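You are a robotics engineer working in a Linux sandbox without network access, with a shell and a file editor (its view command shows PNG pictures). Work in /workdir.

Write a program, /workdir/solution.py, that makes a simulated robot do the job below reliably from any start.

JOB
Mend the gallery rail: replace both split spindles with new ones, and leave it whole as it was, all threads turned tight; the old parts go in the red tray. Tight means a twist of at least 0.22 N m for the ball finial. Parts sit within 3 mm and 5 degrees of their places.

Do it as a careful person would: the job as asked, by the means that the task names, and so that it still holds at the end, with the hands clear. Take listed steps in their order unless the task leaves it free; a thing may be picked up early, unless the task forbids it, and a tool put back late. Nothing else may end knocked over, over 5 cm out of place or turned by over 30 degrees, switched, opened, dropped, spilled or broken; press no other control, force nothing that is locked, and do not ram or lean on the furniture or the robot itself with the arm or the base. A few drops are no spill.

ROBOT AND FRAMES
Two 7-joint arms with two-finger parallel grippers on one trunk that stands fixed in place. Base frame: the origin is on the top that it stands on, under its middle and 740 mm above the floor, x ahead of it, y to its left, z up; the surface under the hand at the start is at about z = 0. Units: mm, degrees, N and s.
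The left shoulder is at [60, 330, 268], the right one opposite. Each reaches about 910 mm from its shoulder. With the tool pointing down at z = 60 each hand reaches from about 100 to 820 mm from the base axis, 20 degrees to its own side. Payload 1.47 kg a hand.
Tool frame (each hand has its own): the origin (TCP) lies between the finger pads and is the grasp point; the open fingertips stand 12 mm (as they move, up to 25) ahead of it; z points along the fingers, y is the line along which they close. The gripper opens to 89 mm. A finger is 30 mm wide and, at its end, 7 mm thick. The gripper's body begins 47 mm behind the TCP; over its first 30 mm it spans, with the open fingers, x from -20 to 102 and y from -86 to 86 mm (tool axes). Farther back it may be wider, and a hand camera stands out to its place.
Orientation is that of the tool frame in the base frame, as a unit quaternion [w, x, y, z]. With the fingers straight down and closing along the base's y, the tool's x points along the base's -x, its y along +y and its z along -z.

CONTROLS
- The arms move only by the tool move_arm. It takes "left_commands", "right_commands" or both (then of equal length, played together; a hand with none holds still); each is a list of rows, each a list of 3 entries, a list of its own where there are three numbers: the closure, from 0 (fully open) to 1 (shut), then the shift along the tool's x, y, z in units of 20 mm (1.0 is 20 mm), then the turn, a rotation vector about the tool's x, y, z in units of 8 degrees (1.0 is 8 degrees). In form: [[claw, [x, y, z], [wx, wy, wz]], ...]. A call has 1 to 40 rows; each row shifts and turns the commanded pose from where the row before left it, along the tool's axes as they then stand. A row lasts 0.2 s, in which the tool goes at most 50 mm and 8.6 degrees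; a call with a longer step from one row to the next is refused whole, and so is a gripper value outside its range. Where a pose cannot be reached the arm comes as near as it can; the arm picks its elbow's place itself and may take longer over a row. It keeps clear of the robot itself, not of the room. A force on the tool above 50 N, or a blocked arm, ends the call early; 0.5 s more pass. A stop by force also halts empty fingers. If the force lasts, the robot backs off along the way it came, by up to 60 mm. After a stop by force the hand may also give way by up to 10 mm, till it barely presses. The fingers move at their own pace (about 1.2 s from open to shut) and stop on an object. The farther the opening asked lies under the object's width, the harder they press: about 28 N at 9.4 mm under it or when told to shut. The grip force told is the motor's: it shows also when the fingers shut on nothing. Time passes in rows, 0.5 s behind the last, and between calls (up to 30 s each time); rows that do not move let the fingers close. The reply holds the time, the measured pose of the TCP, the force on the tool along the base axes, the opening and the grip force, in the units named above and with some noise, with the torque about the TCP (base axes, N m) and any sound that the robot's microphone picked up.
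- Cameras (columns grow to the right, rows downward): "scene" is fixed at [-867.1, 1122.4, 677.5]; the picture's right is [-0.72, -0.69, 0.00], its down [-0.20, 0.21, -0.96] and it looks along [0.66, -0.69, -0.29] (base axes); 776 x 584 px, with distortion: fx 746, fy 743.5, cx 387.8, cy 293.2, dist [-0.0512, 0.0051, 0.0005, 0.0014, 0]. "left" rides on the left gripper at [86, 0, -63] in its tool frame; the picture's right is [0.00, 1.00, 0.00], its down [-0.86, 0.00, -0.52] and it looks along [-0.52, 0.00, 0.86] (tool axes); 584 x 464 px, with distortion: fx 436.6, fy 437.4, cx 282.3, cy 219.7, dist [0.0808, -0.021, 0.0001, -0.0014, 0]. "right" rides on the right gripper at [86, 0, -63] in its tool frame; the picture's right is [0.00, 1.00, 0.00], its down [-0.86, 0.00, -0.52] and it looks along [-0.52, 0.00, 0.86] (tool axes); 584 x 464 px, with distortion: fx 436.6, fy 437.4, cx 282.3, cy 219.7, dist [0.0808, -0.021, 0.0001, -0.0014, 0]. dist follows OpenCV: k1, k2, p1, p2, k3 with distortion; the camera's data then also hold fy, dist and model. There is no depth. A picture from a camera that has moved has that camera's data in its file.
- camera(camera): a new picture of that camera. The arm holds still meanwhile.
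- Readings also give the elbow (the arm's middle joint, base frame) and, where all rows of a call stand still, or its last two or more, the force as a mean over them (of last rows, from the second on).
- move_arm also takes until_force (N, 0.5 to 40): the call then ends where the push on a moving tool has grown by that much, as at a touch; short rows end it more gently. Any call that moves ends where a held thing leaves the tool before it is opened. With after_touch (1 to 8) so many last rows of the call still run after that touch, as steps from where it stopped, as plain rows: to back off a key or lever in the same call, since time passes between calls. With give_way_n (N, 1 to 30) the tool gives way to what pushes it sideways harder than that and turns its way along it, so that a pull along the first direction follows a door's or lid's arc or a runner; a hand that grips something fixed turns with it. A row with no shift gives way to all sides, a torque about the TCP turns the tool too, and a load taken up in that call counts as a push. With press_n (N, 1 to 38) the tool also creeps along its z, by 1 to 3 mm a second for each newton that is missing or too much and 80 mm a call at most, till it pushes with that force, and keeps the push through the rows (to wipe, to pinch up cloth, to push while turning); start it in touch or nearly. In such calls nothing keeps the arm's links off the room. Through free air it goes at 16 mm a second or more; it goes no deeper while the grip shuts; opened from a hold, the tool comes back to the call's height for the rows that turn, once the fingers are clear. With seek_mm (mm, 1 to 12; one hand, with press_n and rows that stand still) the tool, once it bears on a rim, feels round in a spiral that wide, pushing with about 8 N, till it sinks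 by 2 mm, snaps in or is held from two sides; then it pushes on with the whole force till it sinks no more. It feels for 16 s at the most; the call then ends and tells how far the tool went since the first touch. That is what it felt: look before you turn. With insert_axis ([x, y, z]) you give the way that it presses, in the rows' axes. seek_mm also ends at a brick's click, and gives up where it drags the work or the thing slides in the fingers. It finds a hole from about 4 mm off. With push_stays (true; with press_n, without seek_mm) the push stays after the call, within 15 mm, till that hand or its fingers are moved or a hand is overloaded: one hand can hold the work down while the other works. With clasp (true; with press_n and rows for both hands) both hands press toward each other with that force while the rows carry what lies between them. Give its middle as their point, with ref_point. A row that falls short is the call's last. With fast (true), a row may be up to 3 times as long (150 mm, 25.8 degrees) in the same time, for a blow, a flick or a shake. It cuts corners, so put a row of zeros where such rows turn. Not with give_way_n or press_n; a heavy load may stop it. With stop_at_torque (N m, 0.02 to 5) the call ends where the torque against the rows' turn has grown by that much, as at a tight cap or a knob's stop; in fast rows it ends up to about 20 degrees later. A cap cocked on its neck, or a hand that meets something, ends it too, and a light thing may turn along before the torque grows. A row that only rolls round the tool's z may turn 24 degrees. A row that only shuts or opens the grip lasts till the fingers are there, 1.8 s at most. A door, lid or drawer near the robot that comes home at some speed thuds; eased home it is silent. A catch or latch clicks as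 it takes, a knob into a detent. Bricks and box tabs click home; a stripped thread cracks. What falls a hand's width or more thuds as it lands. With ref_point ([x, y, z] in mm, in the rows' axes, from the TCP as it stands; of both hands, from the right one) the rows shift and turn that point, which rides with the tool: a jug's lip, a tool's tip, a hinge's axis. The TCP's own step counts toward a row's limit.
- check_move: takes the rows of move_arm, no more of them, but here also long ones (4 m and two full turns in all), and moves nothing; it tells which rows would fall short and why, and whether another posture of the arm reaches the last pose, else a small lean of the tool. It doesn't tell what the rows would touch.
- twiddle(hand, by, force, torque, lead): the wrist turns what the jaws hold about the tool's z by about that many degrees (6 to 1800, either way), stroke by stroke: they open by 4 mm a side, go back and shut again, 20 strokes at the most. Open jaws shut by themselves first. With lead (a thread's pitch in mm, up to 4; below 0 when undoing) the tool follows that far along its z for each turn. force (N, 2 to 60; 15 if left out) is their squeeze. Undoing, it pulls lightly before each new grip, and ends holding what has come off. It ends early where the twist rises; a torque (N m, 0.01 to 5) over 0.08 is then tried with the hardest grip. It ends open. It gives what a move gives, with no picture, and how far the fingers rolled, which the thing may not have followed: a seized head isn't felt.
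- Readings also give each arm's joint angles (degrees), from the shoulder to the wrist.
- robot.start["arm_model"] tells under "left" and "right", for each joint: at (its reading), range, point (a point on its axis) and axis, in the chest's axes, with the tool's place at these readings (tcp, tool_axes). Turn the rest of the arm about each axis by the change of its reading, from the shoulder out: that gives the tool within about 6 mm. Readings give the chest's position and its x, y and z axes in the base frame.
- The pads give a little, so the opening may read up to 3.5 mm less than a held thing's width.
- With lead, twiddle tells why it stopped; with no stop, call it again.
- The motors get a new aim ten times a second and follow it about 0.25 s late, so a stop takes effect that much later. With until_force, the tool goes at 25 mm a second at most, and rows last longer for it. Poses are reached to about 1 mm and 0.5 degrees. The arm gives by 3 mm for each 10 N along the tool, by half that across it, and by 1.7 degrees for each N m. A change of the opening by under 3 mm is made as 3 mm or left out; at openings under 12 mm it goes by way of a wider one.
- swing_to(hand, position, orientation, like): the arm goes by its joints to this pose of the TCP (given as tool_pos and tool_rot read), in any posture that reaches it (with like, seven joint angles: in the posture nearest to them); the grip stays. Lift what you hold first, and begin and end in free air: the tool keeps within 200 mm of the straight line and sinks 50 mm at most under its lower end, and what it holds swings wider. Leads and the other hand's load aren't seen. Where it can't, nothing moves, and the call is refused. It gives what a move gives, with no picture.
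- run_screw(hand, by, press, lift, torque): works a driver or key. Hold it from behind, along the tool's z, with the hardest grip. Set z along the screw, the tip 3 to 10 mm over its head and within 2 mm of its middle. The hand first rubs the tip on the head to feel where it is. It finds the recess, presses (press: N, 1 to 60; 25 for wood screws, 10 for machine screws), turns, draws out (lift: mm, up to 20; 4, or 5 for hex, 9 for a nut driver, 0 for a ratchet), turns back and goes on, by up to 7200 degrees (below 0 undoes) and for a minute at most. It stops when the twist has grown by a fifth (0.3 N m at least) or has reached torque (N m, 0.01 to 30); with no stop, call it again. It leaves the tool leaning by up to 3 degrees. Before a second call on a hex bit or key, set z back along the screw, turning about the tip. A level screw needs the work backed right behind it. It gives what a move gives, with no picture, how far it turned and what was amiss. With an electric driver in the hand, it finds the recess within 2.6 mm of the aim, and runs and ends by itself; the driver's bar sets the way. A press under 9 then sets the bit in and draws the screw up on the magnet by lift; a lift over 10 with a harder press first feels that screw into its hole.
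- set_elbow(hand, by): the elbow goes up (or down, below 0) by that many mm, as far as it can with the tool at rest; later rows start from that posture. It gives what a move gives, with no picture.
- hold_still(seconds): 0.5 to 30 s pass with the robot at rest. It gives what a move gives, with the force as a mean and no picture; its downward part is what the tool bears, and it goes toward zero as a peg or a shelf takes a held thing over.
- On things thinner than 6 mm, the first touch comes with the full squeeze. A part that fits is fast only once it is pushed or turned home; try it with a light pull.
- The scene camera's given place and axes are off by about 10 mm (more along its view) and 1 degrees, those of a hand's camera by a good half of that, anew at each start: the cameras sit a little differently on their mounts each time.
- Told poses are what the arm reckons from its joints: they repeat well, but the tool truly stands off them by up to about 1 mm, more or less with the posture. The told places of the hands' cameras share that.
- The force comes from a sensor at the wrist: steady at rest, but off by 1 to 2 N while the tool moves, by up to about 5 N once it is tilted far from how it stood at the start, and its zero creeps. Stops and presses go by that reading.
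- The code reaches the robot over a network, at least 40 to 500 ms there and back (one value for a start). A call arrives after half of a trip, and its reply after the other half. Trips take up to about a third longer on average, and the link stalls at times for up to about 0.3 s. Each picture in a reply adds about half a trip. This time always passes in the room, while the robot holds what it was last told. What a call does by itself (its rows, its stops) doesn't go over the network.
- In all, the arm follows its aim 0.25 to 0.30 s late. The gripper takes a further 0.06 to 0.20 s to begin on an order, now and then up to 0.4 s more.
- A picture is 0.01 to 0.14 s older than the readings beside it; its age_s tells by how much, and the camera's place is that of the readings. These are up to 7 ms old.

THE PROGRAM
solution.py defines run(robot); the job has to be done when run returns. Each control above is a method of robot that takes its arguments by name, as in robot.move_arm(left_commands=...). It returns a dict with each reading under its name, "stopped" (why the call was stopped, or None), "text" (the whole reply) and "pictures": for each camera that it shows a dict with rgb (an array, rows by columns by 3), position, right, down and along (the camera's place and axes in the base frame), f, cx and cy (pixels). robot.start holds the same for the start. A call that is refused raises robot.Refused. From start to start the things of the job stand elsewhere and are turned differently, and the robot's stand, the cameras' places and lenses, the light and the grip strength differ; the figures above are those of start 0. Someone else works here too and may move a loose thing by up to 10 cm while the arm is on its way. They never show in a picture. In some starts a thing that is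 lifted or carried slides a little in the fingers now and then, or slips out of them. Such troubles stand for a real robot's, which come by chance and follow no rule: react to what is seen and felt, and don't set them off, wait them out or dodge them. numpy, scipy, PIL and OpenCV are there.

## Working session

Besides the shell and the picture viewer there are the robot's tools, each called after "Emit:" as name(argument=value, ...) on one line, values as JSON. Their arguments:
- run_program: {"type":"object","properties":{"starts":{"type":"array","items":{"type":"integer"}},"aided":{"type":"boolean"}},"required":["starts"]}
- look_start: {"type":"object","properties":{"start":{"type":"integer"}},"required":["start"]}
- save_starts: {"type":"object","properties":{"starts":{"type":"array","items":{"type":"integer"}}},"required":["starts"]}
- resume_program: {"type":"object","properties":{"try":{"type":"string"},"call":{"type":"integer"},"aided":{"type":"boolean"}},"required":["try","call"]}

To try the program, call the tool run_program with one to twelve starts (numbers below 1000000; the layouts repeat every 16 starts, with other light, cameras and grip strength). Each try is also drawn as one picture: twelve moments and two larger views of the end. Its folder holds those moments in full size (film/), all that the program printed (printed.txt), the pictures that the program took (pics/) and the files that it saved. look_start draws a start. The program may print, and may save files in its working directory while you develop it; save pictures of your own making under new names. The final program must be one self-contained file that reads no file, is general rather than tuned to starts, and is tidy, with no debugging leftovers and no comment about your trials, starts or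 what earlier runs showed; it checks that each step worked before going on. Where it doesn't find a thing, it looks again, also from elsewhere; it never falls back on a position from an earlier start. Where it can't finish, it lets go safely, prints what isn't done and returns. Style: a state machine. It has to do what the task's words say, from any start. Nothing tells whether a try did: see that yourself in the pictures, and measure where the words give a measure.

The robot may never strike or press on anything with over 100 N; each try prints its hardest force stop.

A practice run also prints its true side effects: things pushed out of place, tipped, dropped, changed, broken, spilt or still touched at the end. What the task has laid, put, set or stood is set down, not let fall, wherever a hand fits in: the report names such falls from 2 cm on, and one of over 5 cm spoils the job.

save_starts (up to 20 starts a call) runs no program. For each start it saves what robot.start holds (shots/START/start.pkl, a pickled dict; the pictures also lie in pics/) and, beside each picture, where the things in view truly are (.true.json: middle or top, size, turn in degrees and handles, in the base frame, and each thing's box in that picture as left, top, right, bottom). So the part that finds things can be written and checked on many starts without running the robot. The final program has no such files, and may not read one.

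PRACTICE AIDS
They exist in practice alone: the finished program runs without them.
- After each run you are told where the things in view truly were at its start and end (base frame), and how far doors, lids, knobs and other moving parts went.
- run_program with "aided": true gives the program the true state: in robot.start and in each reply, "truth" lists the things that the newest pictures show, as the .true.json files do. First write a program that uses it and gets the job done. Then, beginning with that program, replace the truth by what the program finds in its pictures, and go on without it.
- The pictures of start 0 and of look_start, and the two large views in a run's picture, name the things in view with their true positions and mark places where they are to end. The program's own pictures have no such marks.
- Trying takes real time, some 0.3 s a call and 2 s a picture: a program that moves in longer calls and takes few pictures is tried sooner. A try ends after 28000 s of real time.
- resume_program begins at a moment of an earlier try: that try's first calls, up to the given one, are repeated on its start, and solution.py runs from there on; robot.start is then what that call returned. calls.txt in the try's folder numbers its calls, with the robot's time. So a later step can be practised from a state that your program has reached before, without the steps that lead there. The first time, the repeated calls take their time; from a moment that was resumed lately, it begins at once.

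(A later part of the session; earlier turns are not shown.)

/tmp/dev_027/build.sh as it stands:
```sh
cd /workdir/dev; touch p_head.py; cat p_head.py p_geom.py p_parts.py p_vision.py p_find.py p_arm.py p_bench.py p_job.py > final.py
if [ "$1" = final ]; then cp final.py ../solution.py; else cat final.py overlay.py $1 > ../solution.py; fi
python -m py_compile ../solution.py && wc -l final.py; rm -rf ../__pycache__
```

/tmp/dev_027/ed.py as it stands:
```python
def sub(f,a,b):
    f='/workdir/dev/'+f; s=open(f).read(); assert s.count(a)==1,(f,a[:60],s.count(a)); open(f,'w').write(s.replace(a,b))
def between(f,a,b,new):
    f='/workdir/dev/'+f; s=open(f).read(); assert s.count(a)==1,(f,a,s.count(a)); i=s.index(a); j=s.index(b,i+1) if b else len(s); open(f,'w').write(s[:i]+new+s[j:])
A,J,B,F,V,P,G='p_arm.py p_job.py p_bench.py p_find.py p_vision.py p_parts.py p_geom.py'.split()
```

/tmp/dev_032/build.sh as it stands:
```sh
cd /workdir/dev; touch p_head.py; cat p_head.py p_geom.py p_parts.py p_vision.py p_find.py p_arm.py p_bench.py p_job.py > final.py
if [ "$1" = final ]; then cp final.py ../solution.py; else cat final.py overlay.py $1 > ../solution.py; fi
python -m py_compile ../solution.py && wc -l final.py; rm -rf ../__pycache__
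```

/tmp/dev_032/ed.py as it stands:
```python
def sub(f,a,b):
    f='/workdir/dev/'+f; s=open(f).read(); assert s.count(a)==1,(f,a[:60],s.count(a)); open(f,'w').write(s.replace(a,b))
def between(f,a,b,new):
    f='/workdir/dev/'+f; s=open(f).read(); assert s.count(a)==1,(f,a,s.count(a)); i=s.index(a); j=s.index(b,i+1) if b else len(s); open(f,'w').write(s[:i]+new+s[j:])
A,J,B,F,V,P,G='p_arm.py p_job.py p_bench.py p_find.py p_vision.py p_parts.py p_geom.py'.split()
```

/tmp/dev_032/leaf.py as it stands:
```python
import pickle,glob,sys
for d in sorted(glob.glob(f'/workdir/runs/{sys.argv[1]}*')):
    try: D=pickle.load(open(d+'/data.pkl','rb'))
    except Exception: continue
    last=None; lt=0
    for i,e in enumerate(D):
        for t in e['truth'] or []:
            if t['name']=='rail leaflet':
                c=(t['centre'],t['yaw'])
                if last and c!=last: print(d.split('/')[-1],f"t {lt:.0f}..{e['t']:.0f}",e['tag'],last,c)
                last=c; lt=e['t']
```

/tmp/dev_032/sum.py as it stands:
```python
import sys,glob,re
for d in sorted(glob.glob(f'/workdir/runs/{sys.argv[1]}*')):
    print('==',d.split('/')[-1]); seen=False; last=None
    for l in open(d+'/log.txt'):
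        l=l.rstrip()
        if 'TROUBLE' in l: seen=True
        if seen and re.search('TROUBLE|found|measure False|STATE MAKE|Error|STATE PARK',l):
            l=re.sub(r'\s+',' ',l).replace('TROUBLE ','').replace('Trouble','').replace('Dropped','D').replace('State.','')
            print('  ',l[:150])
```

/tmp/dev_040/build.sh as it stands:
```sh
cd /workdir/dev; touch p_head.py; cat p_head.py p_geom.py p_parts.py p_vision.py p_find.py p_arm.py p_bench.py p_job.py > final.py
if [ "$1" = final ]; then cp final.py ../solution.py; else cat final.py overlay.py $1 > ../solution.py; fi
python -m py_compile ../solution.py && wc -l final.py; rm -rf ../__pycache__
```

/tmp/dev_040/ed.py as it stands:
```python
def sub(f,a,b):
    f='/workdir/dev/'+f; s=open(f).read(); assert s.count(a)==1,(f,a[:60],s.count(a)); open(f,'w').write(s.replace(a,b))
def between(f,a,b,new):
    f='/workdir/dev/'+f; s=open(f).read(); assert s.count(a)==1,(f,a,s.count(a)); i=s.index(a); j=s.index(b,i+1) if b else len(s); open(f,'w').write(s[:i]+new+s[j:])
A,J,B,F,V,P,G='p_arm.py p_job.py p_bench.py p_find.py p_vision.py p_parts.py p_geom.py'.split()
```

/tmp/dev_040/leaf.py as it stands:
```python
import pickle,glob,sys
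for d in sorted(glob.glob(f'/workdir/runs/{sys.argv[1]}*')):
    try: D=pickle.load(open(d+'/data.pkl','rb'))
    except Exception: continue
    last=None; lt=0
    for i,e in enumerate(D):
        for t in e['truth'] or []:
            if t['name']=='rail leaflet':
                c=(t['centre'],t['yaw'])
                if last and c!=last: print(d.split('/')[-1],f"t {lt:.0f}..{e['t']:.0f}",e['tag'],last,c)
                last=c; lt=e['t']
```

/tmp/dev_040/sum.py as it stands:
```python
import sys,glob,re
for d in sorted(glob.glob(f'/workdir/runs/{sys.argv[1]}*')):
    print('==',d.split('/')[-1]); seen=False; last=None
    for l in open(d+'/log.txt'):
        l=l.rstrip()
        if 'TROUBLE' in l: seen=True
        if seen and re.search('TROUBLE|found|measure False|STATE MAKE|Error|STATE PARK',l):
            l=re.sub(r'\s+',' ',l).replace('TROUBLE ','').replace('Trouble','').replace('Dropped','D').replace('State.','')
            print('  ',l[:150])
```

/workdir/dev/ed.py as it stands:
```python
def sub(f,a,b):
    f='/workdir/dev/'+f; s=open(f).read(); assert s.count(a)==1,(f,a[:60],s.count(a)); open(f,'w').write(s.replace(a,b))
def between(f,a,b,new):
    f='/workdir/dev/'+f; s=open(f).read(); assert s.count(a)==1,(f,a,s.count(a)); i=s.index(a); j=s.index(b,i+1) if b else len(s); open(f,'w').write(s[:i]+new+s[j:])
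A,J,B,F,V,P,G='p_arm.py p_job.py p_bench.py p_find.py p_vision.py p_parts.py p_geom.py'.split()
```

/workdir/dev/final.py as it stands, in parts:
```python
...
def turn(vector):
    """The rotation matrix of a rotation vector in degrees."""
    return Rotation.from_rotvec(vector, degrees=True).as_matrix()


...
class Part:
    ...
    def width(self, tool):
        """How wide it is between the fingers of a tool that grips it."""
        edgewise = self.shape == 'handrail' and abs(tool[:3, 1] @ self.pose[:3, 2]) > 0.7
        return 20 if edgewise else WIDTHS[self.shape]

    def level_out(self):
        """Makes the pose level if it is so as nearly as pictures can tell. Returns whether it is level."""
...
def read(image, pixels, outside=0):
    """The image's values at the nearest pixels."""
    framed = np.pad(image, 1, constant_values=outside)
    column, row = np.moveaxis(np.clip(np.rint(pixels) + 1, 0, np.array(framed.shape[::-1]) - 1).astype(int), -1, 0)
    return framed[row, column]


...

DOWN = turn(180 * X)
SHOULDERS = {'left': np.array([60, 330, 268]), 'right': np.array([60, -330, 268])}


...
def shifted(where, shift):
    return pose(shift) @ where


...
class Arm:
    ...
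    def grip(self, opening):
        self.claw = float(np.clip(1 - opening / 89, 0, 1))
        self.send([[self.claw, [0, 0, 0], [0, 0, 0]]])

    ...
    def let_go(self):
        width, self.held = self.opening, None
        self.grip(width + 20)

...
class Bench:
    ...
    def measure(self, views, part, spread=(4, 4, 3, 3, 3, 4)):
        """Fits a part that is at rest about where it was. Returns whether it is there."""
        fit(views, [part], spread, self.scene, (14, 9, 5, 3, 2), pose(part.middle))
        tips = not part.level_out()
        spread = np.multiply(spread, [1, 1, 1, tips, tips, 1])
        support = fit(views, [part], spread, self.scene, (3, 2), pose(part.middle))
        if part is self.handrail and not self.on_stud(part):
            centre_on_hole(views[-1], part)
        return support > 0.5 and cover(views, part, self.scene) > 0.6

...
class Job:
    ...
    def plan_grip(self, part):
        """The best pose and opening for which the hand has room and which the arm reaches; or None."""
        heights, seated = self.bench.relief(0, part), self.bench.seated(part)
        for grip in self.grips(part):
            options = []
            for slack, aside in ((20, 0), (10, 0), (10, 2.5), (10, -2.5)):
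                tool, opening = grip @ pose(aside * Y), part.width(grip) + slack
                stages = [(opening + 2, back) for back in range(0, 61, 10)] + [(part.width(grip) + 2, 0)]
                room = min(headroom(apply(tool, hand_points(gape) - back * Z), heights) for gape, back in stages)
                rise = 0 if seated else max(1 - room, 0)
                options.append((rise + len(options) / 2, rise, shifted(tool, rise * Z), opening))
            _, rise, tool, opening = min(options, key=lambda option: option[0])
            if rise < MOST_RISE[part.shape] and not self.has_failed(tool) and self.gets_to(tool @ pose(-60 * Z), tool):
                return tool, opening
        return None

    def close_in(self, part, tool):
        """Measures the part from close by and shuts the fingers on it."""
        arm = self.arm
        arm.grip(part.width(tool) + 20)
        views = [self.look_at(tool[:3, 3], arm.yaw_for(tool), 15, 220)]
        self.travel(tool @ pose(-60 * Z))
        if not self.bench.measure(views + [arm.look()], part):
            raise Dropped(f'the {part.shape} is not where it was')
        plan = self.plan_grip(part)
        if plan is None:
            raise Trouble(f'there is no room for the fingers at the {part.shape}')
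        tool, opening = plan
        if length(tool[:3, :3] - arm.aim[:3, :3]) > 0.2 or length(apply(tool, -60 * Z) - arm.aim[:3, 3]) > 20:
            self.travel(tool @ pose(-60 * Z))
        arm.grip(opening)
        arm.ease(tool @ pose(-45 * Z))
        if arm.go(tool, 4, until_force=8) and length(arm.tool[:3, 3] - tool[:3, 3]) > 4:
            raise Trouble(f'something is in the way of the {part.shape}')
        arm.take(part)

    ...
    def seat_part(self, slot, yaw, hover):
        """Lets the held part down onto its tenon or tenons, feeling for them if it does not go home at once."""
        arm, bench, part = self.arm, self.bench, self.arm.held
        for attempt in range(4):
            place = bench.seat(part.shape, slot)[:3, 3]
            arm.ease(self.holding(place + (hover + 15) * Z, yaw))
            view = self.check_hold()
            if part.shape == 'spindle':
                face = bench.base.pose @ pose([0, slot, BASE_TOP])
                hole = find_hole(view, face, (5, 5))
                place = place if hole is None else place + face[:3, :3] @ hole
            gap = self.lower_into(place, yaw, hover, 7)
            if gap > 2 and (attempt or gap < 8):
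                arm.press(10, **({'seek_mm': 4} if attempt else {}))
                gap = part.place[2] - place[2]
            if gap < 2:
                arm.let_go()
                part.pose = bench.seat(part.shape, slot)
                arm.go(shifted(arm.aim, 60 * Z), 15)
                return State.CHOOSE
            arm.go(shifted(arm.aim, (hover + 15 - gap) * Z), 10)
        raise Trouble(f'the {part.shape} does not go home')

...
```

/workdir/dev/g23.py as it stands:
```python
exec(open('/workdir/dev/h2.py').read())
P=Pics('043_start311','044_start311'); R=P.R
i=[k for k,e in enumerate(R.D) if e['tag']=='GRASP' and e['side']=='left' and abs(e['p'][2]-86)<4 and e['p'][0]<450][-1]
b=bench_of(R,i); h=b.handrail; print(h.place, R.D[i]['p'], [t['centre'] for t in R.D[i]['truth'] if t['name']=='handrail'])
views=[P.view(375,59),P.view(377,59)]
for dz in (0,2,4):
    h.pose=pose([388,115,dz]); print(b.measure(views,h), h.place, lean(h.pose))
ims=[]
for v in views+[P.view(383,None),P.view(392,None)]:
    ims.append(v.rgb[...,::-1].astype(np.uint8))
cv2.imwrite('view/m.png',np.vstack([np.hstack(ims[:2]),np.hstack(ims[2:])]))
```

View /workdir/view/m.png

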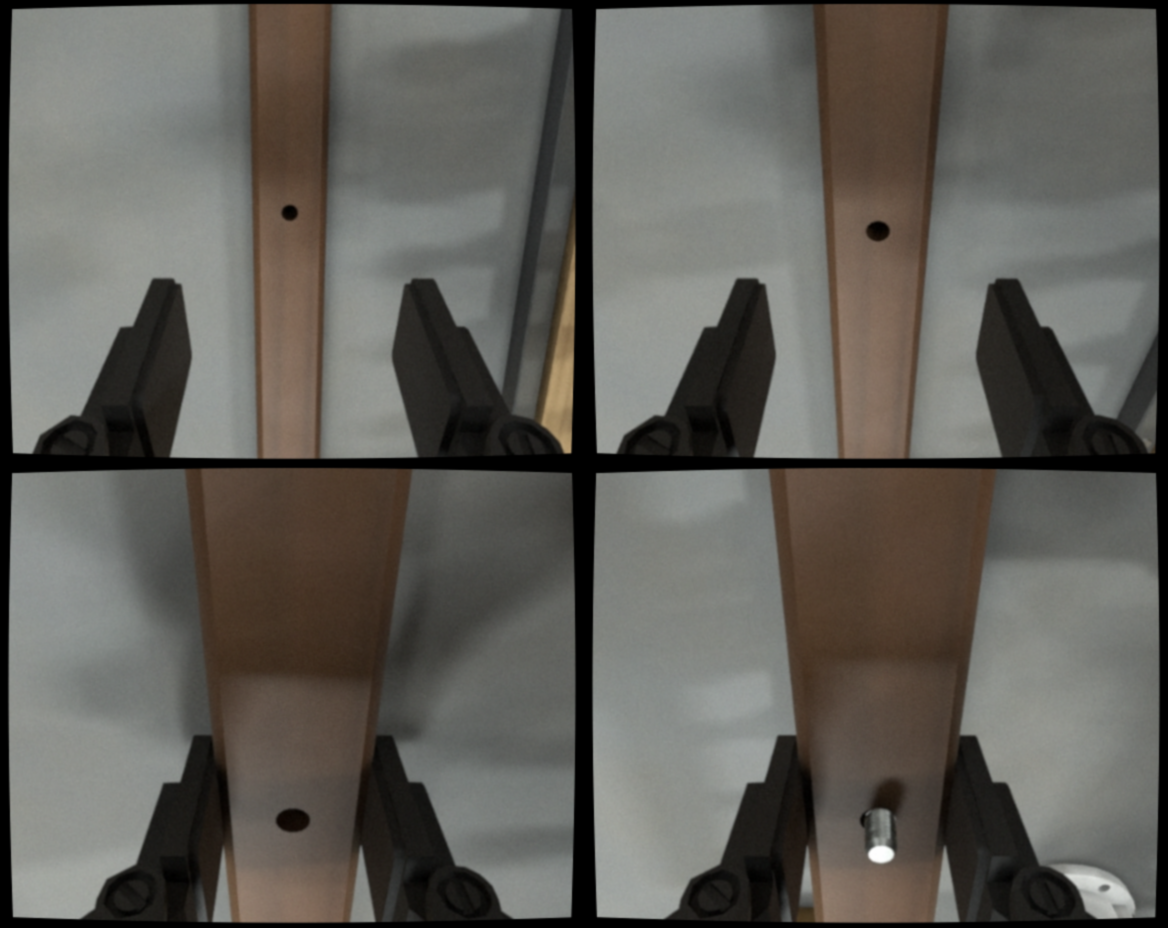

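Emit:
resume_program(try="043_start311", call=175, aided=true)

```text
start 311: the program ran to its end; ended at 466 s after 2 calls; force stops 0; side effects: none; picture: runs/045_start311/film.png
truly, at the start (base frame, mm): turned spindle middle [205.0, 240.0, 67.0], turned -90.0 degrees; turned spindle middle [242.0, 403.0, 65.0], turned -90.0 degrees; turned spindle middle [205.0, 130.0, 67.0], turned -90.0 degrees; turned spindle middle [242.0, 347.0, 65.0], turned -90.0 degrees; turned spindle middle [205.0, -35.0, 67.0], turned -90.0 degrees; turned spindle middle [205.0, -90.0, 67.0], turned -90.0 degrees; handrail middle [205.0, 75.0, 122.0], turned -90.0 degrees; ball finial middle [205.0, 75.0, 157.0], turned -90.0 degrees; split spindle middle [205.0, 185.0, 67.0], turned -90.0 degrees; split spindle middle [205.0, 20.0, 67.0], turned -90.0 degrees; scrap tray top [275.0, -245.0, 4.0], turned -90.0 degrees; gallery rail base middle [205.0, 75.0, 72.0], turned -90.0 degrees; red tray middle [275.0, -245.0, 20.0], turned -90.0 degrees; rail leaflet middle [507.0, -283.0, 133.0], turned -96.0 degrees
truly, at the end (base frame, mm): turned spindle middle [205.0, 240.0, 67.0], turned -90.0 degrees; turned spindle middle [242.0, 403.0, 65.0], turned -90.0 degrees; turned spindle middle [205.0, 130.0, 67.0], turned -90.0 degrees; turned spindle middle [242.0, 347.0, 65.0], turned -90.0 degrees; turned spindle middle [205.0, -35.0, 67.0], turned -90.0 degrees; turned spindle middle [205.0, -90.0, 67.0], turned -90.0 degrees; handrail middle [386.0, 116.0, 10.0], turned -90.0 degrees; ball finial middle [527.0, 335.0, 25.0], turned -92.0 degrees; split spindle middle [205.0, 185.0, 67.0], turned -90.0 degrees; split spindle middle [205.0, 20.0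, 67.0], turned -90.0 degrees; scrap tray top [275.0, -245.0, 4.0], turned -90.0 degrees; gallery rail base middle [205.0, 75.0, 72.0], turned -90.0 degrees; red tray middle [275.0, -245.0, 20.0], turned -90.0 degrees; rail leaflet middle [507.0, -283.0, 133.0], turned -96.0 degrees
truly, parts that move: near roller conveyor number twenty-seven roller turns from 0 (shut) to 360 (open) degrees: 0 at the start, 0 to 0 on the way, 0 at the end
t: 464.4
left_tool_pos: [300.8, 430.3, 399.1]
left_tool_rot: [0.0, 1.0, -0.002, -0.002]
left_force: [0.2, -1.0, 0.2]
left_ft_torque: [0.16, 0.02, 0.0]
left_opening: 58.4
left_grasp_force: 0.1
left_joint angles: [-13.2, -39.6, -5.5, 122.3, -3.5, 97.3, -18.1]
left_elbow: [-84.0, 301.1, 526.9]
right_tool_pos: [244.1, 21.5, 128.9]
right_tool_rot: [-0.001, 0.887, 0.001, -0.463]
right_force: [0.1, -0.4, -0.6]
right_ft_torque: [0.03, 0.09, -0.03]
right_opening: 38.7
right_grasp_force: 0.1
right_joint angles: [-3.8, 37.2, 52.9, 111.6, 12.4, 82.0, 46.9]
right_elbow: [265.1, -302.1, 482.1]
right joints allow a turn about the tool's z of: [140.0, -280.0]
chest position: [-0.0, 0.0, 268.0]
chest axes: [[1.0, 0.0, 0.0], [0.0, 1.0, 0.0], [0.0, 0.0, 1.0]]
head pan, tilt: [8.5, 65.6]
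```

Emit:
resume_program(try="043_start311", call=176, aided=false)

```text
start 311: the program ran to its end; ended at 468 s after 2 calls; force stops 0; side effects: gallery base is still touched; picture: runs/046_start311/film.png
truly, at the start (base frame, mm): turned spindle middle [205.0, 240.0, 67.0], turned -90.0 degrees; turned spindle middle [242.0, 403.0, 65.0], turned -90.0 degrees; turned spindle middle [205.0, 130.0, 67.0], turned -90.0 degrees; turned spindle middle [242.0, 347.0, 65.0], turned -90.0 degrees; turned spindle middle [205.0, -35.0, 67.0], turned -90.0 degrees; turned spindle middle [205.0, -90.0, 67.0], turned -90.0 degrees; handrail middle [205.0, 75.0, 122.0], turned -90.0 degrees; ball finial middle [205.0, 75.0, 157.0], turned -90.0 degrees; split spindle middle [205.0, 185.0, 67.0], turned -90.0 degrees; split spindle middle [205.0, 20.0, 67.0], turned -90.0 degrees; scrap tray top [275.0, -245.0, 4.0], turned -90.0 degrees; gallery rail base middle [205.0, 75.0, 72.0], turned -90.0 degrees; red tray middle [275.0, -245.0, 20.0], turned -90.0 degrees; rail leaflet middle [507.0, -283.0, 133.0], turned -96.0 degrees
truly, at the end (base frame, mm): turned spindle middle [204.0, 240.0, 67.0], turned -90.0 degrees; turned spindle middle [242.0, 403.0, 65.0], turned -90.0 degrees; turned spindle middle [204.0, 130.0, 67.0], turned -90.0 degrees; turned spindle middle [242.0, 347.0, 65.0], turned -90.0 degrees; turned spindle middle [204.0, -35.0, 67.0], turned -90.0 degrees; turned spindle middle [204.0, -90.0, 67.0], turned -90.0 degrees; handrail middle [386.0, 116.0, 10.0], turned -90.0 degrees; ball finial middle [527.0, 335.0, 25.0], turned -92.0 degrees; split spindle middle [204.0, 185.0, 67.0], turned -90.0 degrees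; split spindle middle [204.0, 20.0, 67.0], turned -90.0 degrees; scrap tray top [275.0, -245.0, 4.0], turned -90.0 degrees; gallery rail base middle [204.0, 75.0, 72.0], turned -90.0 degrees; red tray middle [275.0, -245.0, 20.0], turned -90.0 degrees; rail leaflet middle [507.0, -283.0, 133.0], turned -96.0 degrees
t: 467.0
left_tool_pos: [300.8, 430.3, 399.1]
left_tool_rot: [0.0, 1.0, -0.002, -0.002]
left_force: [0.3, -0.9, 0.2]
left_ft_torque: [0.15, 0.04, 0.0]
left_opening: 58.4
left_grasp_force: 0.1
left_joint angles: [-13.2, -39.6, -5.5, 122.3, -3.5, 97.3, -18.1]
left_elbow: [-84.0, 301.1, 526.9]
right_tool_pos: [227.0, 21.6, 116.5]
right_tool_rot: [-0.004, 0.887, 0.001, -0.462]
right_force: [-0.4, -0.4, 0.1]
right_ft_torque: [0.04, 0.05, -0.02]
right_opening: 38.7
right_grasp_force: 0.1
right_joint angles: [-4.5, 37.1, 54.1, 115.5, 12.6, 78.1, 46.7]
right_elbow: [264.1, -304.1, 483.1]
right joints allow a turn about the tool's z of: [140.0, -280.0]
chest position: [-0.0, 0.0, 268.0]
chest axes: [[1.0, 0.0, 0.0], [0.0, 1.0, 0.0], [0.0, 0.0, 1.0]]
head pan, tilt: [8.5, 65.6]
stopped in row 8 (right hand): the force on the tool changed by as much as was asked; the commanded pose now lies on the
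```

```bash
cd /workdir && python - <<'E'
exec(open('dev/ed.py').read())
sub(J,"for slack, aside in ((20, 0), (10, 0), (10, 2.5), (10, -2.5)):","for slack, aside in ((SLACK, 0), (10, 0), (10, 2.5), (10, -2.5)):")
sub(J,"arm.grip(part.width(tool) + 20)","arm.grip(part.width(tool) + SLACK)")
sub(A,"self.grip(width + 20)","self.grip(width + SLACK)")
sub(A,"DOWN = turn(180 * X)\n","DOWN = turn(180 * X)\nSLACK = 14  # how much wider than a part the fingers open: beside the post there is little room\n")
sub(B,"""        tips = not part.level_out()
        spread = np.multiply(spread, [1, 1, 1, tips, tips, 1])
""","""        tips = not part.level_out()
        borne = tips or abs(part.lowest) > 5
        if not borne:
            part.pose = shifted(part.pose, -part.lowest * Z)
        spread = np.multiply(spread, [1, 1, borne, tips, tips, 1])
""")
sub(B,"""        tips = not part.level_out()
        borne = tips or abs(part.lowest) > 5
        if not borne:
            part.pose = shifted(part.pose, -part.lowest * Z)
        spread = np.multiply(spread, [1, 1, borne, tips, tips, 1])
""","""        level = part.level_out()
        on_table = level and abs(part.lowest) < 5
        if on_table:
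            part.pose = shifted(part.pose, -part.lowest * Z)
        spread = np.multiply(spread, [1, 1, not on_table, not level, not level, 1])
""")
sub(J,"""            if gap < 2:
                arm.let_go()""","""            if gap < 3.5:
                arm.let_go()""")
E
python dev/g23.py; grep -n "gap" runs/04[014]*/log.txt | sed 's/.*gap //' | cut -d' ' -f1 | sort -n | uniq -c | tr '\n' ';' | sed 's/  */ /g'
```

```text
[385.52 115.36   0.44] [385.5 115.   85.6] [[385.0, 115.0, 10.0]]
True [386.98 116.16   0.  ] 0.0
True [387.05 116.1   -0.  ] 0.0
True [387.04 116.15   0.  ] 0.0
 1 -0.8; 2 -0.5; 2 -0.3; 2 -0.2; 3 -0.1; 3 -0.0; 1 0.0; 4 0.1; 4 0.2; 1 0.3; 2 0.4; 5 0.5; 3 0.6; 2 0.7; 2 0.8; 2 0.9; 1 1.0; 2 1.1; 1 1.3; 1 1.4; 1 1.5; 1 1.6; 1 11.1; 2 13.3; 1 13.7;
```

```bash
cd /workdir && grep -n '.\{121,\}' dev/p_*.py; sh dev/build.sh inj.py
```

```text
1562 final.py
```

Emit:
run_program(starts=[0,3,4,6,7,10,12,14], aided=true)

```text
start 0: the program ran to its end; ended at 1703 s after 868 calls; force stops 0; side effects: none; picture: runs/047_start0/film.png
truly, at the start (base frame, mm): turned spindle middle [205.0, 140.0, 67.0], turned -90.0 degrees; turned spindle middle [242.0, 303.0, 65.0], turned -90.0 degrees; turned spindle middle [205.0, 30.0, 67.0], turned -90.0 degrees; turned spindle middle [242.0, 247.0, 65.0], turned -90.0 degrees; turned spindle middle [205.0, -135.0, 67.0], turned -90.0 degrees; turned spindle middle [205.0, -190.0, 67.0], turned -90.0 degrees; handrail middle [205.0, -25.0, 122.0], turned -90.0 degrees; ball finial middle [205.0, -25.0, 157.0], turned -90.0 degrees; split spindle middle [205.0, 85.0, 67.0], turned -90.0 degrees; split spindle middle [205.0, -80.0, 67.0], turned -90.0 degrees; rail leaflet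 middle [522.0, -345.0, 133.0], turned -79.0 degrees; gallery rail base middle [205.0, -25.0, 72.0], turned -90.0 degrees; red tray middle [275.0, -345.0, 20.0], turned -90.0 degrees
truly, at the end (base frame, mm): turned spindle middle [206.0, 141.0, 67.0], turned -90.0 degrees; turned spindle middle [206.0, -80.0, 67.0], turned -135.0 degrees; turned spindle middle [206.0, 31.0, 67.0], turned -90.0 degrees; turned spindle middle [206.0, 86.0, 67.0], turned -90.0 degrees; turned spindle middle [206.0, -135.0, 67.0], turned -90.0 degrees; turned spindle middle [206.0, -190.0, 67.0], turned -90.0 degrees; handrail middle [206.0, -25.0, 122.0], turned -90.0 degrees; ball finial middle [205.0, -24.0, 157.0], turned 140.0 degrees; split spindle middle [282.0, -325.0, 15.0], turned -86.0 degrees; split spindle middle [276.0, -368.0, 15.0], turned 81.0 degrees; scrap tray top [274.0, -345.0, 4.0], turned -90.0 degrees; rail leaflet middle [522.0, -345.0, 133.0], turned -79.0 degrees; red tray middle [274.0, -345.0, 20.0], turned -90.0 degrees
truly, parts that move: near roller conveyor number twenty-seven roller turns from 0 (shut) to 360 (open) degrees: 0 at the start, 0 to 0 on the way, 0 at the end
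PARK: (injected) finial at [311.  62. 189.]
PARK: (injected) handrail at [395.  85.  54.]
DISCARD: (injected) split at [ 284. -107.  249.]
DISCARD: (injected) split at [291. -76. 156.]
SEAT_SPINDLE: (injected) new at [251. 215. 158.]
LIFT: (injected) finial at [288.  47.  58.]
The rail is mended.

start 3: the program ran to its end; ended at 1641 s after 949 calls; force stops 0; side effects: none; picture: runs/047_start3/film.png
truly, at the start (base frame, mm): turned spindle middle [205.0, 240.0, 67.0], turned -90.0 degrees; turned spindle middle [242.0, 403.0, 65.0], turned -90.0 degrees; turned spindle middle [205.0, 130.0, 67.0], turned -90.0 degrees; turned spindle middle [242.0, 347.0, 65.0], turned -90.0 degrees; turned spindle middle [205.0, -35.0, 67.0], turned -90.0 degrees; turned spindle middle [205.0, -90.0, 67.0], turned -90.0 degrees; handrail middle [205.0, 75.0, 122.0], turned -90.0 degrees; ball finial middle [205.0, 75.0, 157.0], turned -90.0 degrees; split spindle middle [205.0, 185.0, 67.0], turned -90.0 degrees; split spindle middle [205.0, 20.0, 67.0], turned -90.0 degrees; scrap tray top [275.0, -245.0, 4.0], turned -90.0 degrees; rail leaflet middle [557.0, -134.0, 133.0], turned -89.0 degrees; gallery rail base middle [205.0, 75.0, 72.0], turned -90.0 degrees; red tray middle [275.0, -245.0, 20.0], turned -90.0 degrees
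truly, at the end (base frame, mm): turned spindle middle [205.0, 240.0, 67.0], turned -90.0 degrees; turned spindle middle [206.0, 21.0, 67.0], turned -75.0 degrees; turned spindle middle [205.0, 130.0, 67.0], turned -90.0 degrees; turned spindle middle [205.0, 185.0, 67.0], turned -90.0 degrees; turned spindle middle [206.0, -35.0, 67.0], turned -90.0 degrees; turned spindle middle [206.0, -90.0, 67.0], turned -90.0 degrees; handrail middle [206.0, 75.0, 122.0], turned -90.0 degrees; ball finial middle [205.0, 75.0, 157.0], turned -62.0 degrees; split spindle middle [281.0, -223.0, 15.0], turned 91.0 degrees; split spindle middle [282.0, -258.0, 15.0], turned 90.0 degrees; scrap tray top [275.0, -245.0, 4.0], turned -90.0 degrees; red tray middle [275.0, -245.0, 20.0], turned -90.0 degrees
truly, parts that move: near roller conveyor number twenty-seven roller turns from 0 (shut) to 360 (open) degrees: 0 at the start, 0 to 0 on the way, 0 at the end
PARK: (injected) handrail at [311.  98. 186.]
DISCARD: (injected) split at [ 300. -100.  163.]
SEAT_SPINDLE: (injected) new at [265. 167. 132.]
MAKE_ROOM: the spindle had to be raked into the open
SEAT_SPINDLE: the spindle slipped out of the left hand
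LIFT: the handrail slipped out of the left hand
START_FINIAL: (injected) finial at [525. 336. 134.]
The rail is mended.

start 4: the program ran to its end; ended at 1246 s after 719 calls; force stops 0; side effects: none; picture: runs/047_start4/film.png
truly, at the start (base frame, mm): turned spindle middle [205.0, 240.0, 67.0], turned -90.0 degrees; turned spindle middle [242.0, 403.0, 65.0], turned -90.0 degrees; turned spindle middle [205.0, 130.0, 67.0], turned -90.0 degrees; turned spindle middle [242.0, 347.0, 65.0], turned -90.0 degrees; turned spindle middle [205.0, -35.0, 67.0], turned -90.0 degrees; turned spindle middle [205.0, -90.0, 67.0], turned -90.0 degrees; handrail middle [205.0, 75.0, 122.0], turned -90.0 degrees; ball finial middle [205.0, 75.0, 157.0], turned -90.0 degrees; split spindle middle [205.0, 185.0, 67.0], turned -90.0 degrees; split spindle middle [205.0, 20.0, 67.0], turned -90.0 degrees; scrap tray top [275.0, -245.0, 4.0], turned -90.0 degrees; rail leaflet middle [551.0, -217.0, 133.0], turned -107.0 degrees; gallery rail base middle [205.0, 75.0, 72.0], turned -90.0 degrees; red tray middle [275.0, -245.0, 20.0], turned -90.0 degrees
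truly, at the end (base frame, mm): turned spindle middle [205.0, 240.0, 67.0], turned -90.0 degrees; turned spindle middle [205.0, 20.0, 67.0], turned -90.0 degrees; turned spindle middle [205.0, 130.0, 67.0], turned -90.0 degrees; turned spindle middle [205.0, 185.0, 67.0], turned -90.0 degrees; turned spindle middle [205.0, -35.0, 67.0], turned -90.0 degrees; turned spindle middle [205.0, -90.0, 67.0], turned -90.0 degrees; handrail middle [205.0, 75.0, 122.0], turned -90.0 degrees; ball finial middle [205.0, 76.0, 157.0], turned -15.0 degrees; split spindle middle [274.0, -225.0, 15.0], turned -87.0 degrees; split spindle middle [275.0, -266.0, 15.0], turned 98.0 degrees; scrap tray top [272.0, -245.0, 4.0], turned -90.0 degrees; red tray middle [272.0, -245.0, 20.0], turned -90.0 degrees
truly, parts that move: near roller conveyor number twenty-seven roller turns from 0 (shut) to 360 (open) degrees: 0 at the start, 0 to 0 on the way, 0 at the end
PARK: (injected) handrail at [394. 115.  55.]
DISCARD: (injected) split at [ 298. -144.  175.]
DISCARD: (injected) split at [ 302. -136.  140.]
SEAT_HANDRAIL: (injected) handrail at [307.  97. 188.]
START_FINIAL: (injected) finial at [296. 149. 187.]
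The rail is mended.

start 6: the program ran to its end; ended at 1331 s after 671 calls; force stops 0; side effects: none; picture: runs/047_start6/film.png
truly, at the start (base frame, mm): turned spindle middle [205.0, 240.0, 67.0], turned -90.0 degrees; turned spindle middle [242.0, 403.0, 65.0], turned -90.0 degrees; turned spindle middle [205.0, 130.0, 67.0], turned -90.0 degrees; turned spindle middle [242.0, 347.0, 65.0], turned -90.0 degrees; turned spindle middle [205.0, -35.0, 67.0], turned -90.0 degrees; turned spindle middle [205.0, -90.0, 67.0], turned -90.0 degrees; handrail middle [205.0, 75.0, 122.0], turned -90.0 degrees; ball finial middle [205.0, 75.0, 157.0], turned -90.0 degrees; split spindle middle [205.0, 185.0, 67.0], turned -90.0 degrees; split spindle middle [205.0, 20.0, 67.0], turned -90.0 degrees; scrap tray top [275.0, -245.0, 4.0], turned -90.0 degrees; rail leaflet middle [598.0, -138.0, 133.0], turned -81.0 degrees; red tray middle [275.0, -245.0, 20.0], turned -90.0 degrees; gallery rail base middle [205.0, 75.0, 72.0], turned -90.0 degrees
truly, at the end (base frame, mm): turned spindle middle [205.0, 240.0, 67.0], turned -90.0 degrees; turned spindle middle [205.0, 20.0, 67.0], turned -14.0 degrees; turned spindle middle [205.0, 130.0, 67.0], turned -90.0 degrees; turned spindle middle [205.0, 185.0, 67.0], turned -90.0 degrees; turned spindle middle [206.0, -35.0, 67.0], turned -90.0 degrees; turned spindle middle [206.0, -90.0, 67.0], turned -90.0 degrees; handrail middle [205.0, 75.0, 122.0], turned -90.0 degrees; ball finial middle [205.0, 76.0, 157.0], turned -60.0 degrees; split spindle middle [281.0, -223.0, 15.0], turned 90.0 degrees; split spindle middle [281.0, -264.0, 15.0], turned 91.0 degrees; scrap tray top [275.0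, -245.0, 4.0], turned -90.0 degrees; red tray middle [275.0, -245.0, 20.0], turned -90.0 degrees
truly, parts that move: near roller conveyor number twenty-seven roller turns from 0 (shut) to 360 (open) degrees: 0 at the start, 0 to 0 on the way, 0 at the end
PARK: (injected) handrail at [367. 109.  98.]
SEAT_SPINDLE: (injected) new at [256. 254. 129.]
SEAT_HANDRAIL: (injected) handrail at [341. 101. 186.]
The rail is mended.

start 7: the program ran to its end; ended at 1624 s after 839 calls; force stops 0; side effects: none; picture: runs/047_start7/film.png
truly, at the start (base frame, mm): turned spindle middle [205.0, 240.0, 67.0], turned -90.0 degrees; turned spindle middle [242.0, 403.0, 65.0], turned -90.0 degrees; turned spindle middle [205.0, 130.0, 67.0], turned -90.0 degrees; turned spindle middle [242.0, 347.0, 65.0], turned -90.0 degrees; turned spindle middle [205.0, -35.0, 67.0], turned -90.0 degrees; turned spindle middle [205.0, -90.0, 67.0], turned -90.0 degrees; handrail middle [205.0, 75.0, 122.0], turned -90.0 degrees; ball finial middle [205.0, 75.0, 157.0], turned -90.0 degrees; split spindle middle [205.0, 185.0, 67.0], turned -90.0 degrees; split spindle middle [205.0, 20.0, 67.0], turned -90.0 degrees; scrap tray top [275.0, -245.0, 4.0], turned -90.0 degrees; rail leaflet middle [507.0, -283.0, 133.0], turned -96.0 degrees; gallery rail base middle [205.0, 75.0, 72.0], turned -90.0 degrees; red tray middle [275.0, -245.0, 20.0], turned -90.0 degrees
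truly, at the end (base frame, mm): turned spindle middle [205.0, 240.0, 67.0], turned -90.0 degrees; turned spindle middle [205.0, 20.0, 67.0], turned 165.0 degrees; turned spindle middle [205.0, 130.0, 67.0], turned -90.0 degrees; turned spindle middle [205.0, 185.0, 67.0], turned -90.0 degrees; turned spindle middle [205.0, -34.0, 67.0], turned -90.0 degrees; turned spindle middle [205.0, -90.0, 67.0], turned -90.0 degrees; handrail middle [205.0, 75.0, 122.0], turned -90.0 degrees; ball finial middle [205.0, 75.0, 157.0], turned -19.0 degrees; split spindle middle [283.0, -222.0, 15.0], turned 89.0 degrees; split spindle middle [281.0, -266.0, 15.0], turned -98.0 degrees; scrap tray top [274.0, -245.0, 4.0], turned -90.0 degrees; rail leaflet middle [507.0, -283.0, 133.0], turned -96.0 degrees; red tray middle [274.0, -245.0, 20.0], turned -90.0 degrees
truly, parts that move: near roller conveyor number twenty-seven roller turns from 0 (shut) to 360 (open) degrees: 0 at the start, 0 to 0 on the way, 0 at the end
PARK: (injected) handrail at [313. 100. 186.]
DISCARD: (injected) split at [282.  21. 237.]
DISCARD: (injected) split at [301. -73. 140.]
SEAT_SPINDLE: (injected) new at [278.  49. 130.]
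SEAT_HANDRAIL: (injected) handrail at [387. 117. 157.]
START_FINIAL: (injected) finial at [297. 148. 190.]
The rail is mended.

start 10: the program ran to its end; ended at 1558 s after 835 calls; force stops 0; side effects: none; picture: runs/047_start10/film.png
truly, at the start (base frame, mm): turned spindle middle [205.0, 240.0, 67.0], turned -90.0 degrees; turned spindle middle [242.0, 403.0, 65.0], turned -90.0 degrees; turned spindle middle [205.0, 130.0, 67.0], turned -90.0 degrees; turned spindle middle [242.0, 347.0, 65.0], turned -90.0 degrees; turned spindle middle [205.0, -35.0, 67.0], turned -90.0 degrees; turned spindle middle [205.0, -90.0, 67.0], turned -90.0 degrees; handrail middle [205.0, 75.0, 122.0], turned -90.0 degrees; ball finial middle [205.0, 75.0, 157.0], turned -90.0 degrees; split spindle middle [205.0, 185.0, 67.0], turned -90.0 degrees; split spindle middle [205.0, 20.0, 67.0], turned -90.0 degrees; scrap tray top [275.0, -245.0, 4.0], turned -90.0 degrees; rail leaflet middle [561.0, -86.0, 133.0], turned -93.0 degrees; red tray middle [275.0, -245.0, 20.0], turned -90.0 degrees; gallery rail base middle [205.0, 75.0, 72.0], turned -90.0 degrees
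truly, at the end (base frame, mm): turned spindle middle [205.0, 240.0, 67.0], turned -90.0 degrees; turned spindle middle [206.0, 20.0, 67.0], turned -90.0 degrees; turned spindle middle [206.0, 130.0, 67.0], turned -89.0 degrees; turned spindle middle [206.0, 185.0, 67.0], turned -90.0 degrees; turned spindle middle [206.0, -35.0, 67.0], turned -90.0 degrees; turned spindle middle [205.0, -90.0, 67.0], turned -88.0 degrees; handrail middle [205.0, 75.0, 122.0], turned -90.0 degrees; ball finial middle [206.0, 76.0, 157.0], turned -60.0 degrees; split spindle middle [281.0, -223.0, 15.0], turned 92.0 degrees; split spindle middle [281.0, -267.0, 15.0], turned -87.0 degrees; scrap tray top [274.0, -245.0, 4.0], turned -90.0 degrees; red tray middle [274.0, -245.0, 20.0], turned -90.0 degrees
truly, parts that move: near roller conveyor number twenty-seven roller turns from 0 (shut) to 360 (open) degrees: 0 at the start, 0 to 0 on the way, 0 at the end
LIFT: the handrail slipped out of the left hand
DISCARD: (injected) split at [ 299. -164.  171.]
DISCARD: (injected) split at [300. -74. 166.]
SEAT_SPINDLE: (injected) new at [224. 185. 132.]
LIFT: (injected) new at [242. 402. 125.]
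SEAT_HANDRAIL: the handrail slipped out of the left hand
The rail is mended.

start 12: the program ran to its end; ended at 1437 s after 619 calls; force stops 0; side effects: none; picture: runs/047_start12/film.png
truly, at the start (base frame, mm): turned spindle middle [205.0, 240.0, 67.0], turned -90.0 degrees; turned spindle middle [242.0, 403.0, 65.0], turned -90.0 degrees; turned spindle middle [205.0, 130.0, 67.0], turned -90.0 degrees; turned spindle middle [242.0, 347.0, 65.0], turned -90.0 degrees; turned spindle middle [205.0, -35.0, 67.0], turned -90.0 degrees; turned spindle middle [205.0, -90.0, 67.0], turned -90.0 degrees; handrail middle [205.0, 75.0, 122.0], turned -90.0 degrees; ball finial middle [205.0, 75.0, 157.0], turned -90.0 degrees; split spindle middle [205.0, 185.0, 67.0], turned -90.0 degrees; split spindle middle [205.0, 20.0, 67.0], turned -90.0 degrees; scrap tray top [275.0, -245.0, 4.0], turned -90.0 degrees; rail leaflet middle [606.0, -100.0, 133.0], turned -94.0 degrees; gallery rail base middle [205.0, 75.0, 72.0], turned -90.0 degrees; red tray middle [275.0, -245.0, 20.0], turned -90.0 degrees
truly, at the end (base frame, mm): turned spindle middle [206.0, 240.0, 67.0], turned -90.0 degrees; turned spindle middle [205.0, 20.0, 67.0], turned -90.0 degrees; turned spindle middle [205.0, 130.0, 67.0], turned -93.0 degrees; turned spindle middle [206.0, 185.0, 67.0], turned -91.0 degrees; turned spindle middle [205.0, -35.0, 67.0], turned -90.0 degrees; turned spindle middle [205.0, -90.0, 67.0], turned -90.0 degrees; handrail middle [205.0, 75.0, 122.0], turned -90.0 degrees; ball finial middle [205.0, 75.0, 157.0], turned 61.0 degrees; split spindle middle [282.0, -214.0, 15.0], turned 88.0 degrees; split spindle middle [274.0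, -267.0, 15.0], turned -89.0 degrees; scrap tray top [275.0, -245.0, 4.0], turned -90.0 degrees; red tray middle [275.0, -245.0, 20.0], turned -90.0 degrees
truly, parts that move: near roller conveyor number twenty-seven roller turns from 0 (shut) to 360 (open) degrees: 0 at the start, 0 to 0 on the way, 0 at the end
PARK: (injected) finial at [393. 227. 137.]
LIFT: (injected) handrail at [205.  73. 180.]
DISCARD: (injected) split at [ 300. -180.  140.]
The rail is mended.

start 14: the program ran to its end; ended at 1354 s after 712 calls; force stops 0; side effects: none; picture: runs/047_start14/film.png
truly, at the start (base frame, mm): turned spindle middle [205.0, 240.0, 67.0], turned -90.0 degrees; turned spindle middle [242.0, 403.0, 65.0], turned -90.0 degrees; turned spindle middle [205.0, 130.0, 67.0], turned -90.0 degrees; turned spindle middle [242.0, 347.0, 65.0], turned -90.0 degrees; turned spindle middle [205.0, -35.0, 67.0], turned -90.0 degrees; turned spindle middle [205.0, -90.0, 67.0], turned -90.0 degrees; handrail middle [205.0, 75.0, 122.0], turned -90.0 degrees; ball finial middle [205.0, 75.0, 157.0], turned -90.0 degrees; split spindle middle [205.0, 185.0, 67.0], turned -90.0 degrees; split spindle middle [205.0, 20.0, 67.0], turned -90.0 degrees; scrap tray top [275.0, -245.0, 4.0], turned -90.0 degrees; rail leaflet middle [524.0, -206.0, 133.0], turned -89.0 degrees; gallery rail base middle [205.0, 75.0, 72.0], turned -90.0 degrees; red tray middle [275.0, -245.0, 20.0], turned -90.0 degrees
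truly, at the end (base frame, mm): turned spindle middle [206.0, 240.0, 67.0], turned -90.0 degrees; turned spindle middle [205.0, 20.0, 67.0], turned -90.0 degrees; turned spindle middle [205.0, 130.0, 67.0], turned -90.0 degrees; turned spindle middle [205.0, 185.0, 67.0], turned -90.0 degrees; turned spindle middle [205.0, -35.0, 67.0], turned -90.0 degrees; turned spindle middle [205.0, -90.0, 67.0], turned -90.0 degrees; handrail middle [205.0, 75.0, 122.0], turned -90.0 degrees; ball finial middle [205.0, 75.0, 157.0], turned -29.0 degrees; split spindle middle [286.0, -277.0, 15.0], turned 89.0 degrees; split spindle middle [267.0, -242.0, 15.0], turned -60.0 degrees; scrap tray top [276.0, -245.0, 4.0], turned -90.0 degrees; red tray middle [276.0, -245.0, 20.0], turned -90.0 degrees; rail leaflet middle [525.0, -206.0, 133.0], turned -89.0 degrees
truly, parts that move: near roller conveyor number twenty-seven roller turns from 0 (shut) to 360 (open) degrees: 0 at the start, 0 to 0 on the way, 0 at the end
PARK: (injected) finial at [524. 338.  56.]
DISCARD: (injected) split at [ 299. -180.  179.]
DISCARD: the split spindle is not where it was laid
SEAT_HANDRAIL: (injected) handrail at [374. 118. 187.]
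START_FINIAL: (injected) finial at [398. 234. 190.]
The rail is mended.
```

```bash
cd /workdir && python dev/leaf.py 047; python dev/sum.py 047_start14; grep -H "until_force': 8} stopped" runs/047*/log.txt | sed 's/  */ /g' | cut -c1-170; grep -h -o "heard: [a-z ,]*" runs/047*/log.txt | sort | uniq -c; grep -h "twid" runs/047*/log.txt | grep -o "torque': 0.35} .*" | cut -c1-110 | sort | uniq -c; sh dev/build.sh final; cp solution.py dev/cand_048.py
```

```text
047_start14 t 619..628 GRASP ([524.0, -206.0, 133.0], -89.0) ([525.0, -206.0, 133.0], -89.0)
047_start6 t 882..908 SEARCH ([598.0, -138.0, 133.0], -81.0) ([604.0, -140.0, 133.0], -82.0)
== 047_start14
   [352] D('(injected) finial at [524. 338. 56.]')
   [418] found [486. 302. 24.] ['finial/new mid=[484. 305.2 25.4] lean=0.3 ERR=[-1. 0.2 0.4] t0']
   [453] STATE PARK ('handrail', 'dark') PARK
   [522] D('(injected) split at [ 299. -180. 179.]')
   [597] found [360. -94. 16.] ['spindle/split mid=[369.2 -99.3 10.9] lean=91.3 ERR=[-0.8 -0.3 -0.1] t92']
   [664] D('the split spindle is not where it was laid')
   [724] found [ 273. -244. 16.] ['spindle/split mid=[ 266.4 -241.3 15.9] lean=92.5 ERR=[-0.6 -0.3 0.9] t92']
   [911] D('(injected) handrail at [374. 118. 187.]')
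   [979] found [378. 140. 24.] ['handrail/dark mid=[374. 117.8 9.2] lean=0.2 ERR=[-2. 0.8 -0.8] t0']
   [1057] D('(injected) finial at [398. 234. 190.]')
   [1120] found [438. 272. 24.] ['finial/new mid=[436.8 269.4 25.4] lean=0.5 ERR=[-1.2 0.4 0.4] t0']
runs/047_start14/log.txt:[627] move r [ 401.2 -108. 28.9] yaw 164 pitch 27 F [ 0.4 0.7 -0.4] o 28.4 q4,7 146.0 -56.0 {'until_force': 8} stopped in row 12 (right hand): th
runs/047_start3/log.txt:[963] move l [294. 122.2 28.2] yaw 80 pitch -17 F [-0.8 0. 1.3] o 28.7 q4,7 151.0 152.0 {'until_force': 8} stopped in row 12 (left hand): the forc
runs/047_start7/log.txt:[676] move r [281.5 -92.2 28.9] yaw 90 pitch -32 F [0. 0.6 1.1] o 32.4 q4,7 162.0 -140.0 {'until_force': 8} stopped in row 12 (right hand): the fo
     16 heard: thud
      1 heard: thud, thud
     16 torque': 0.35} 
      8 torque': 0.35} the twist at the wrist rose to the torque asked for
1562 final.py
```

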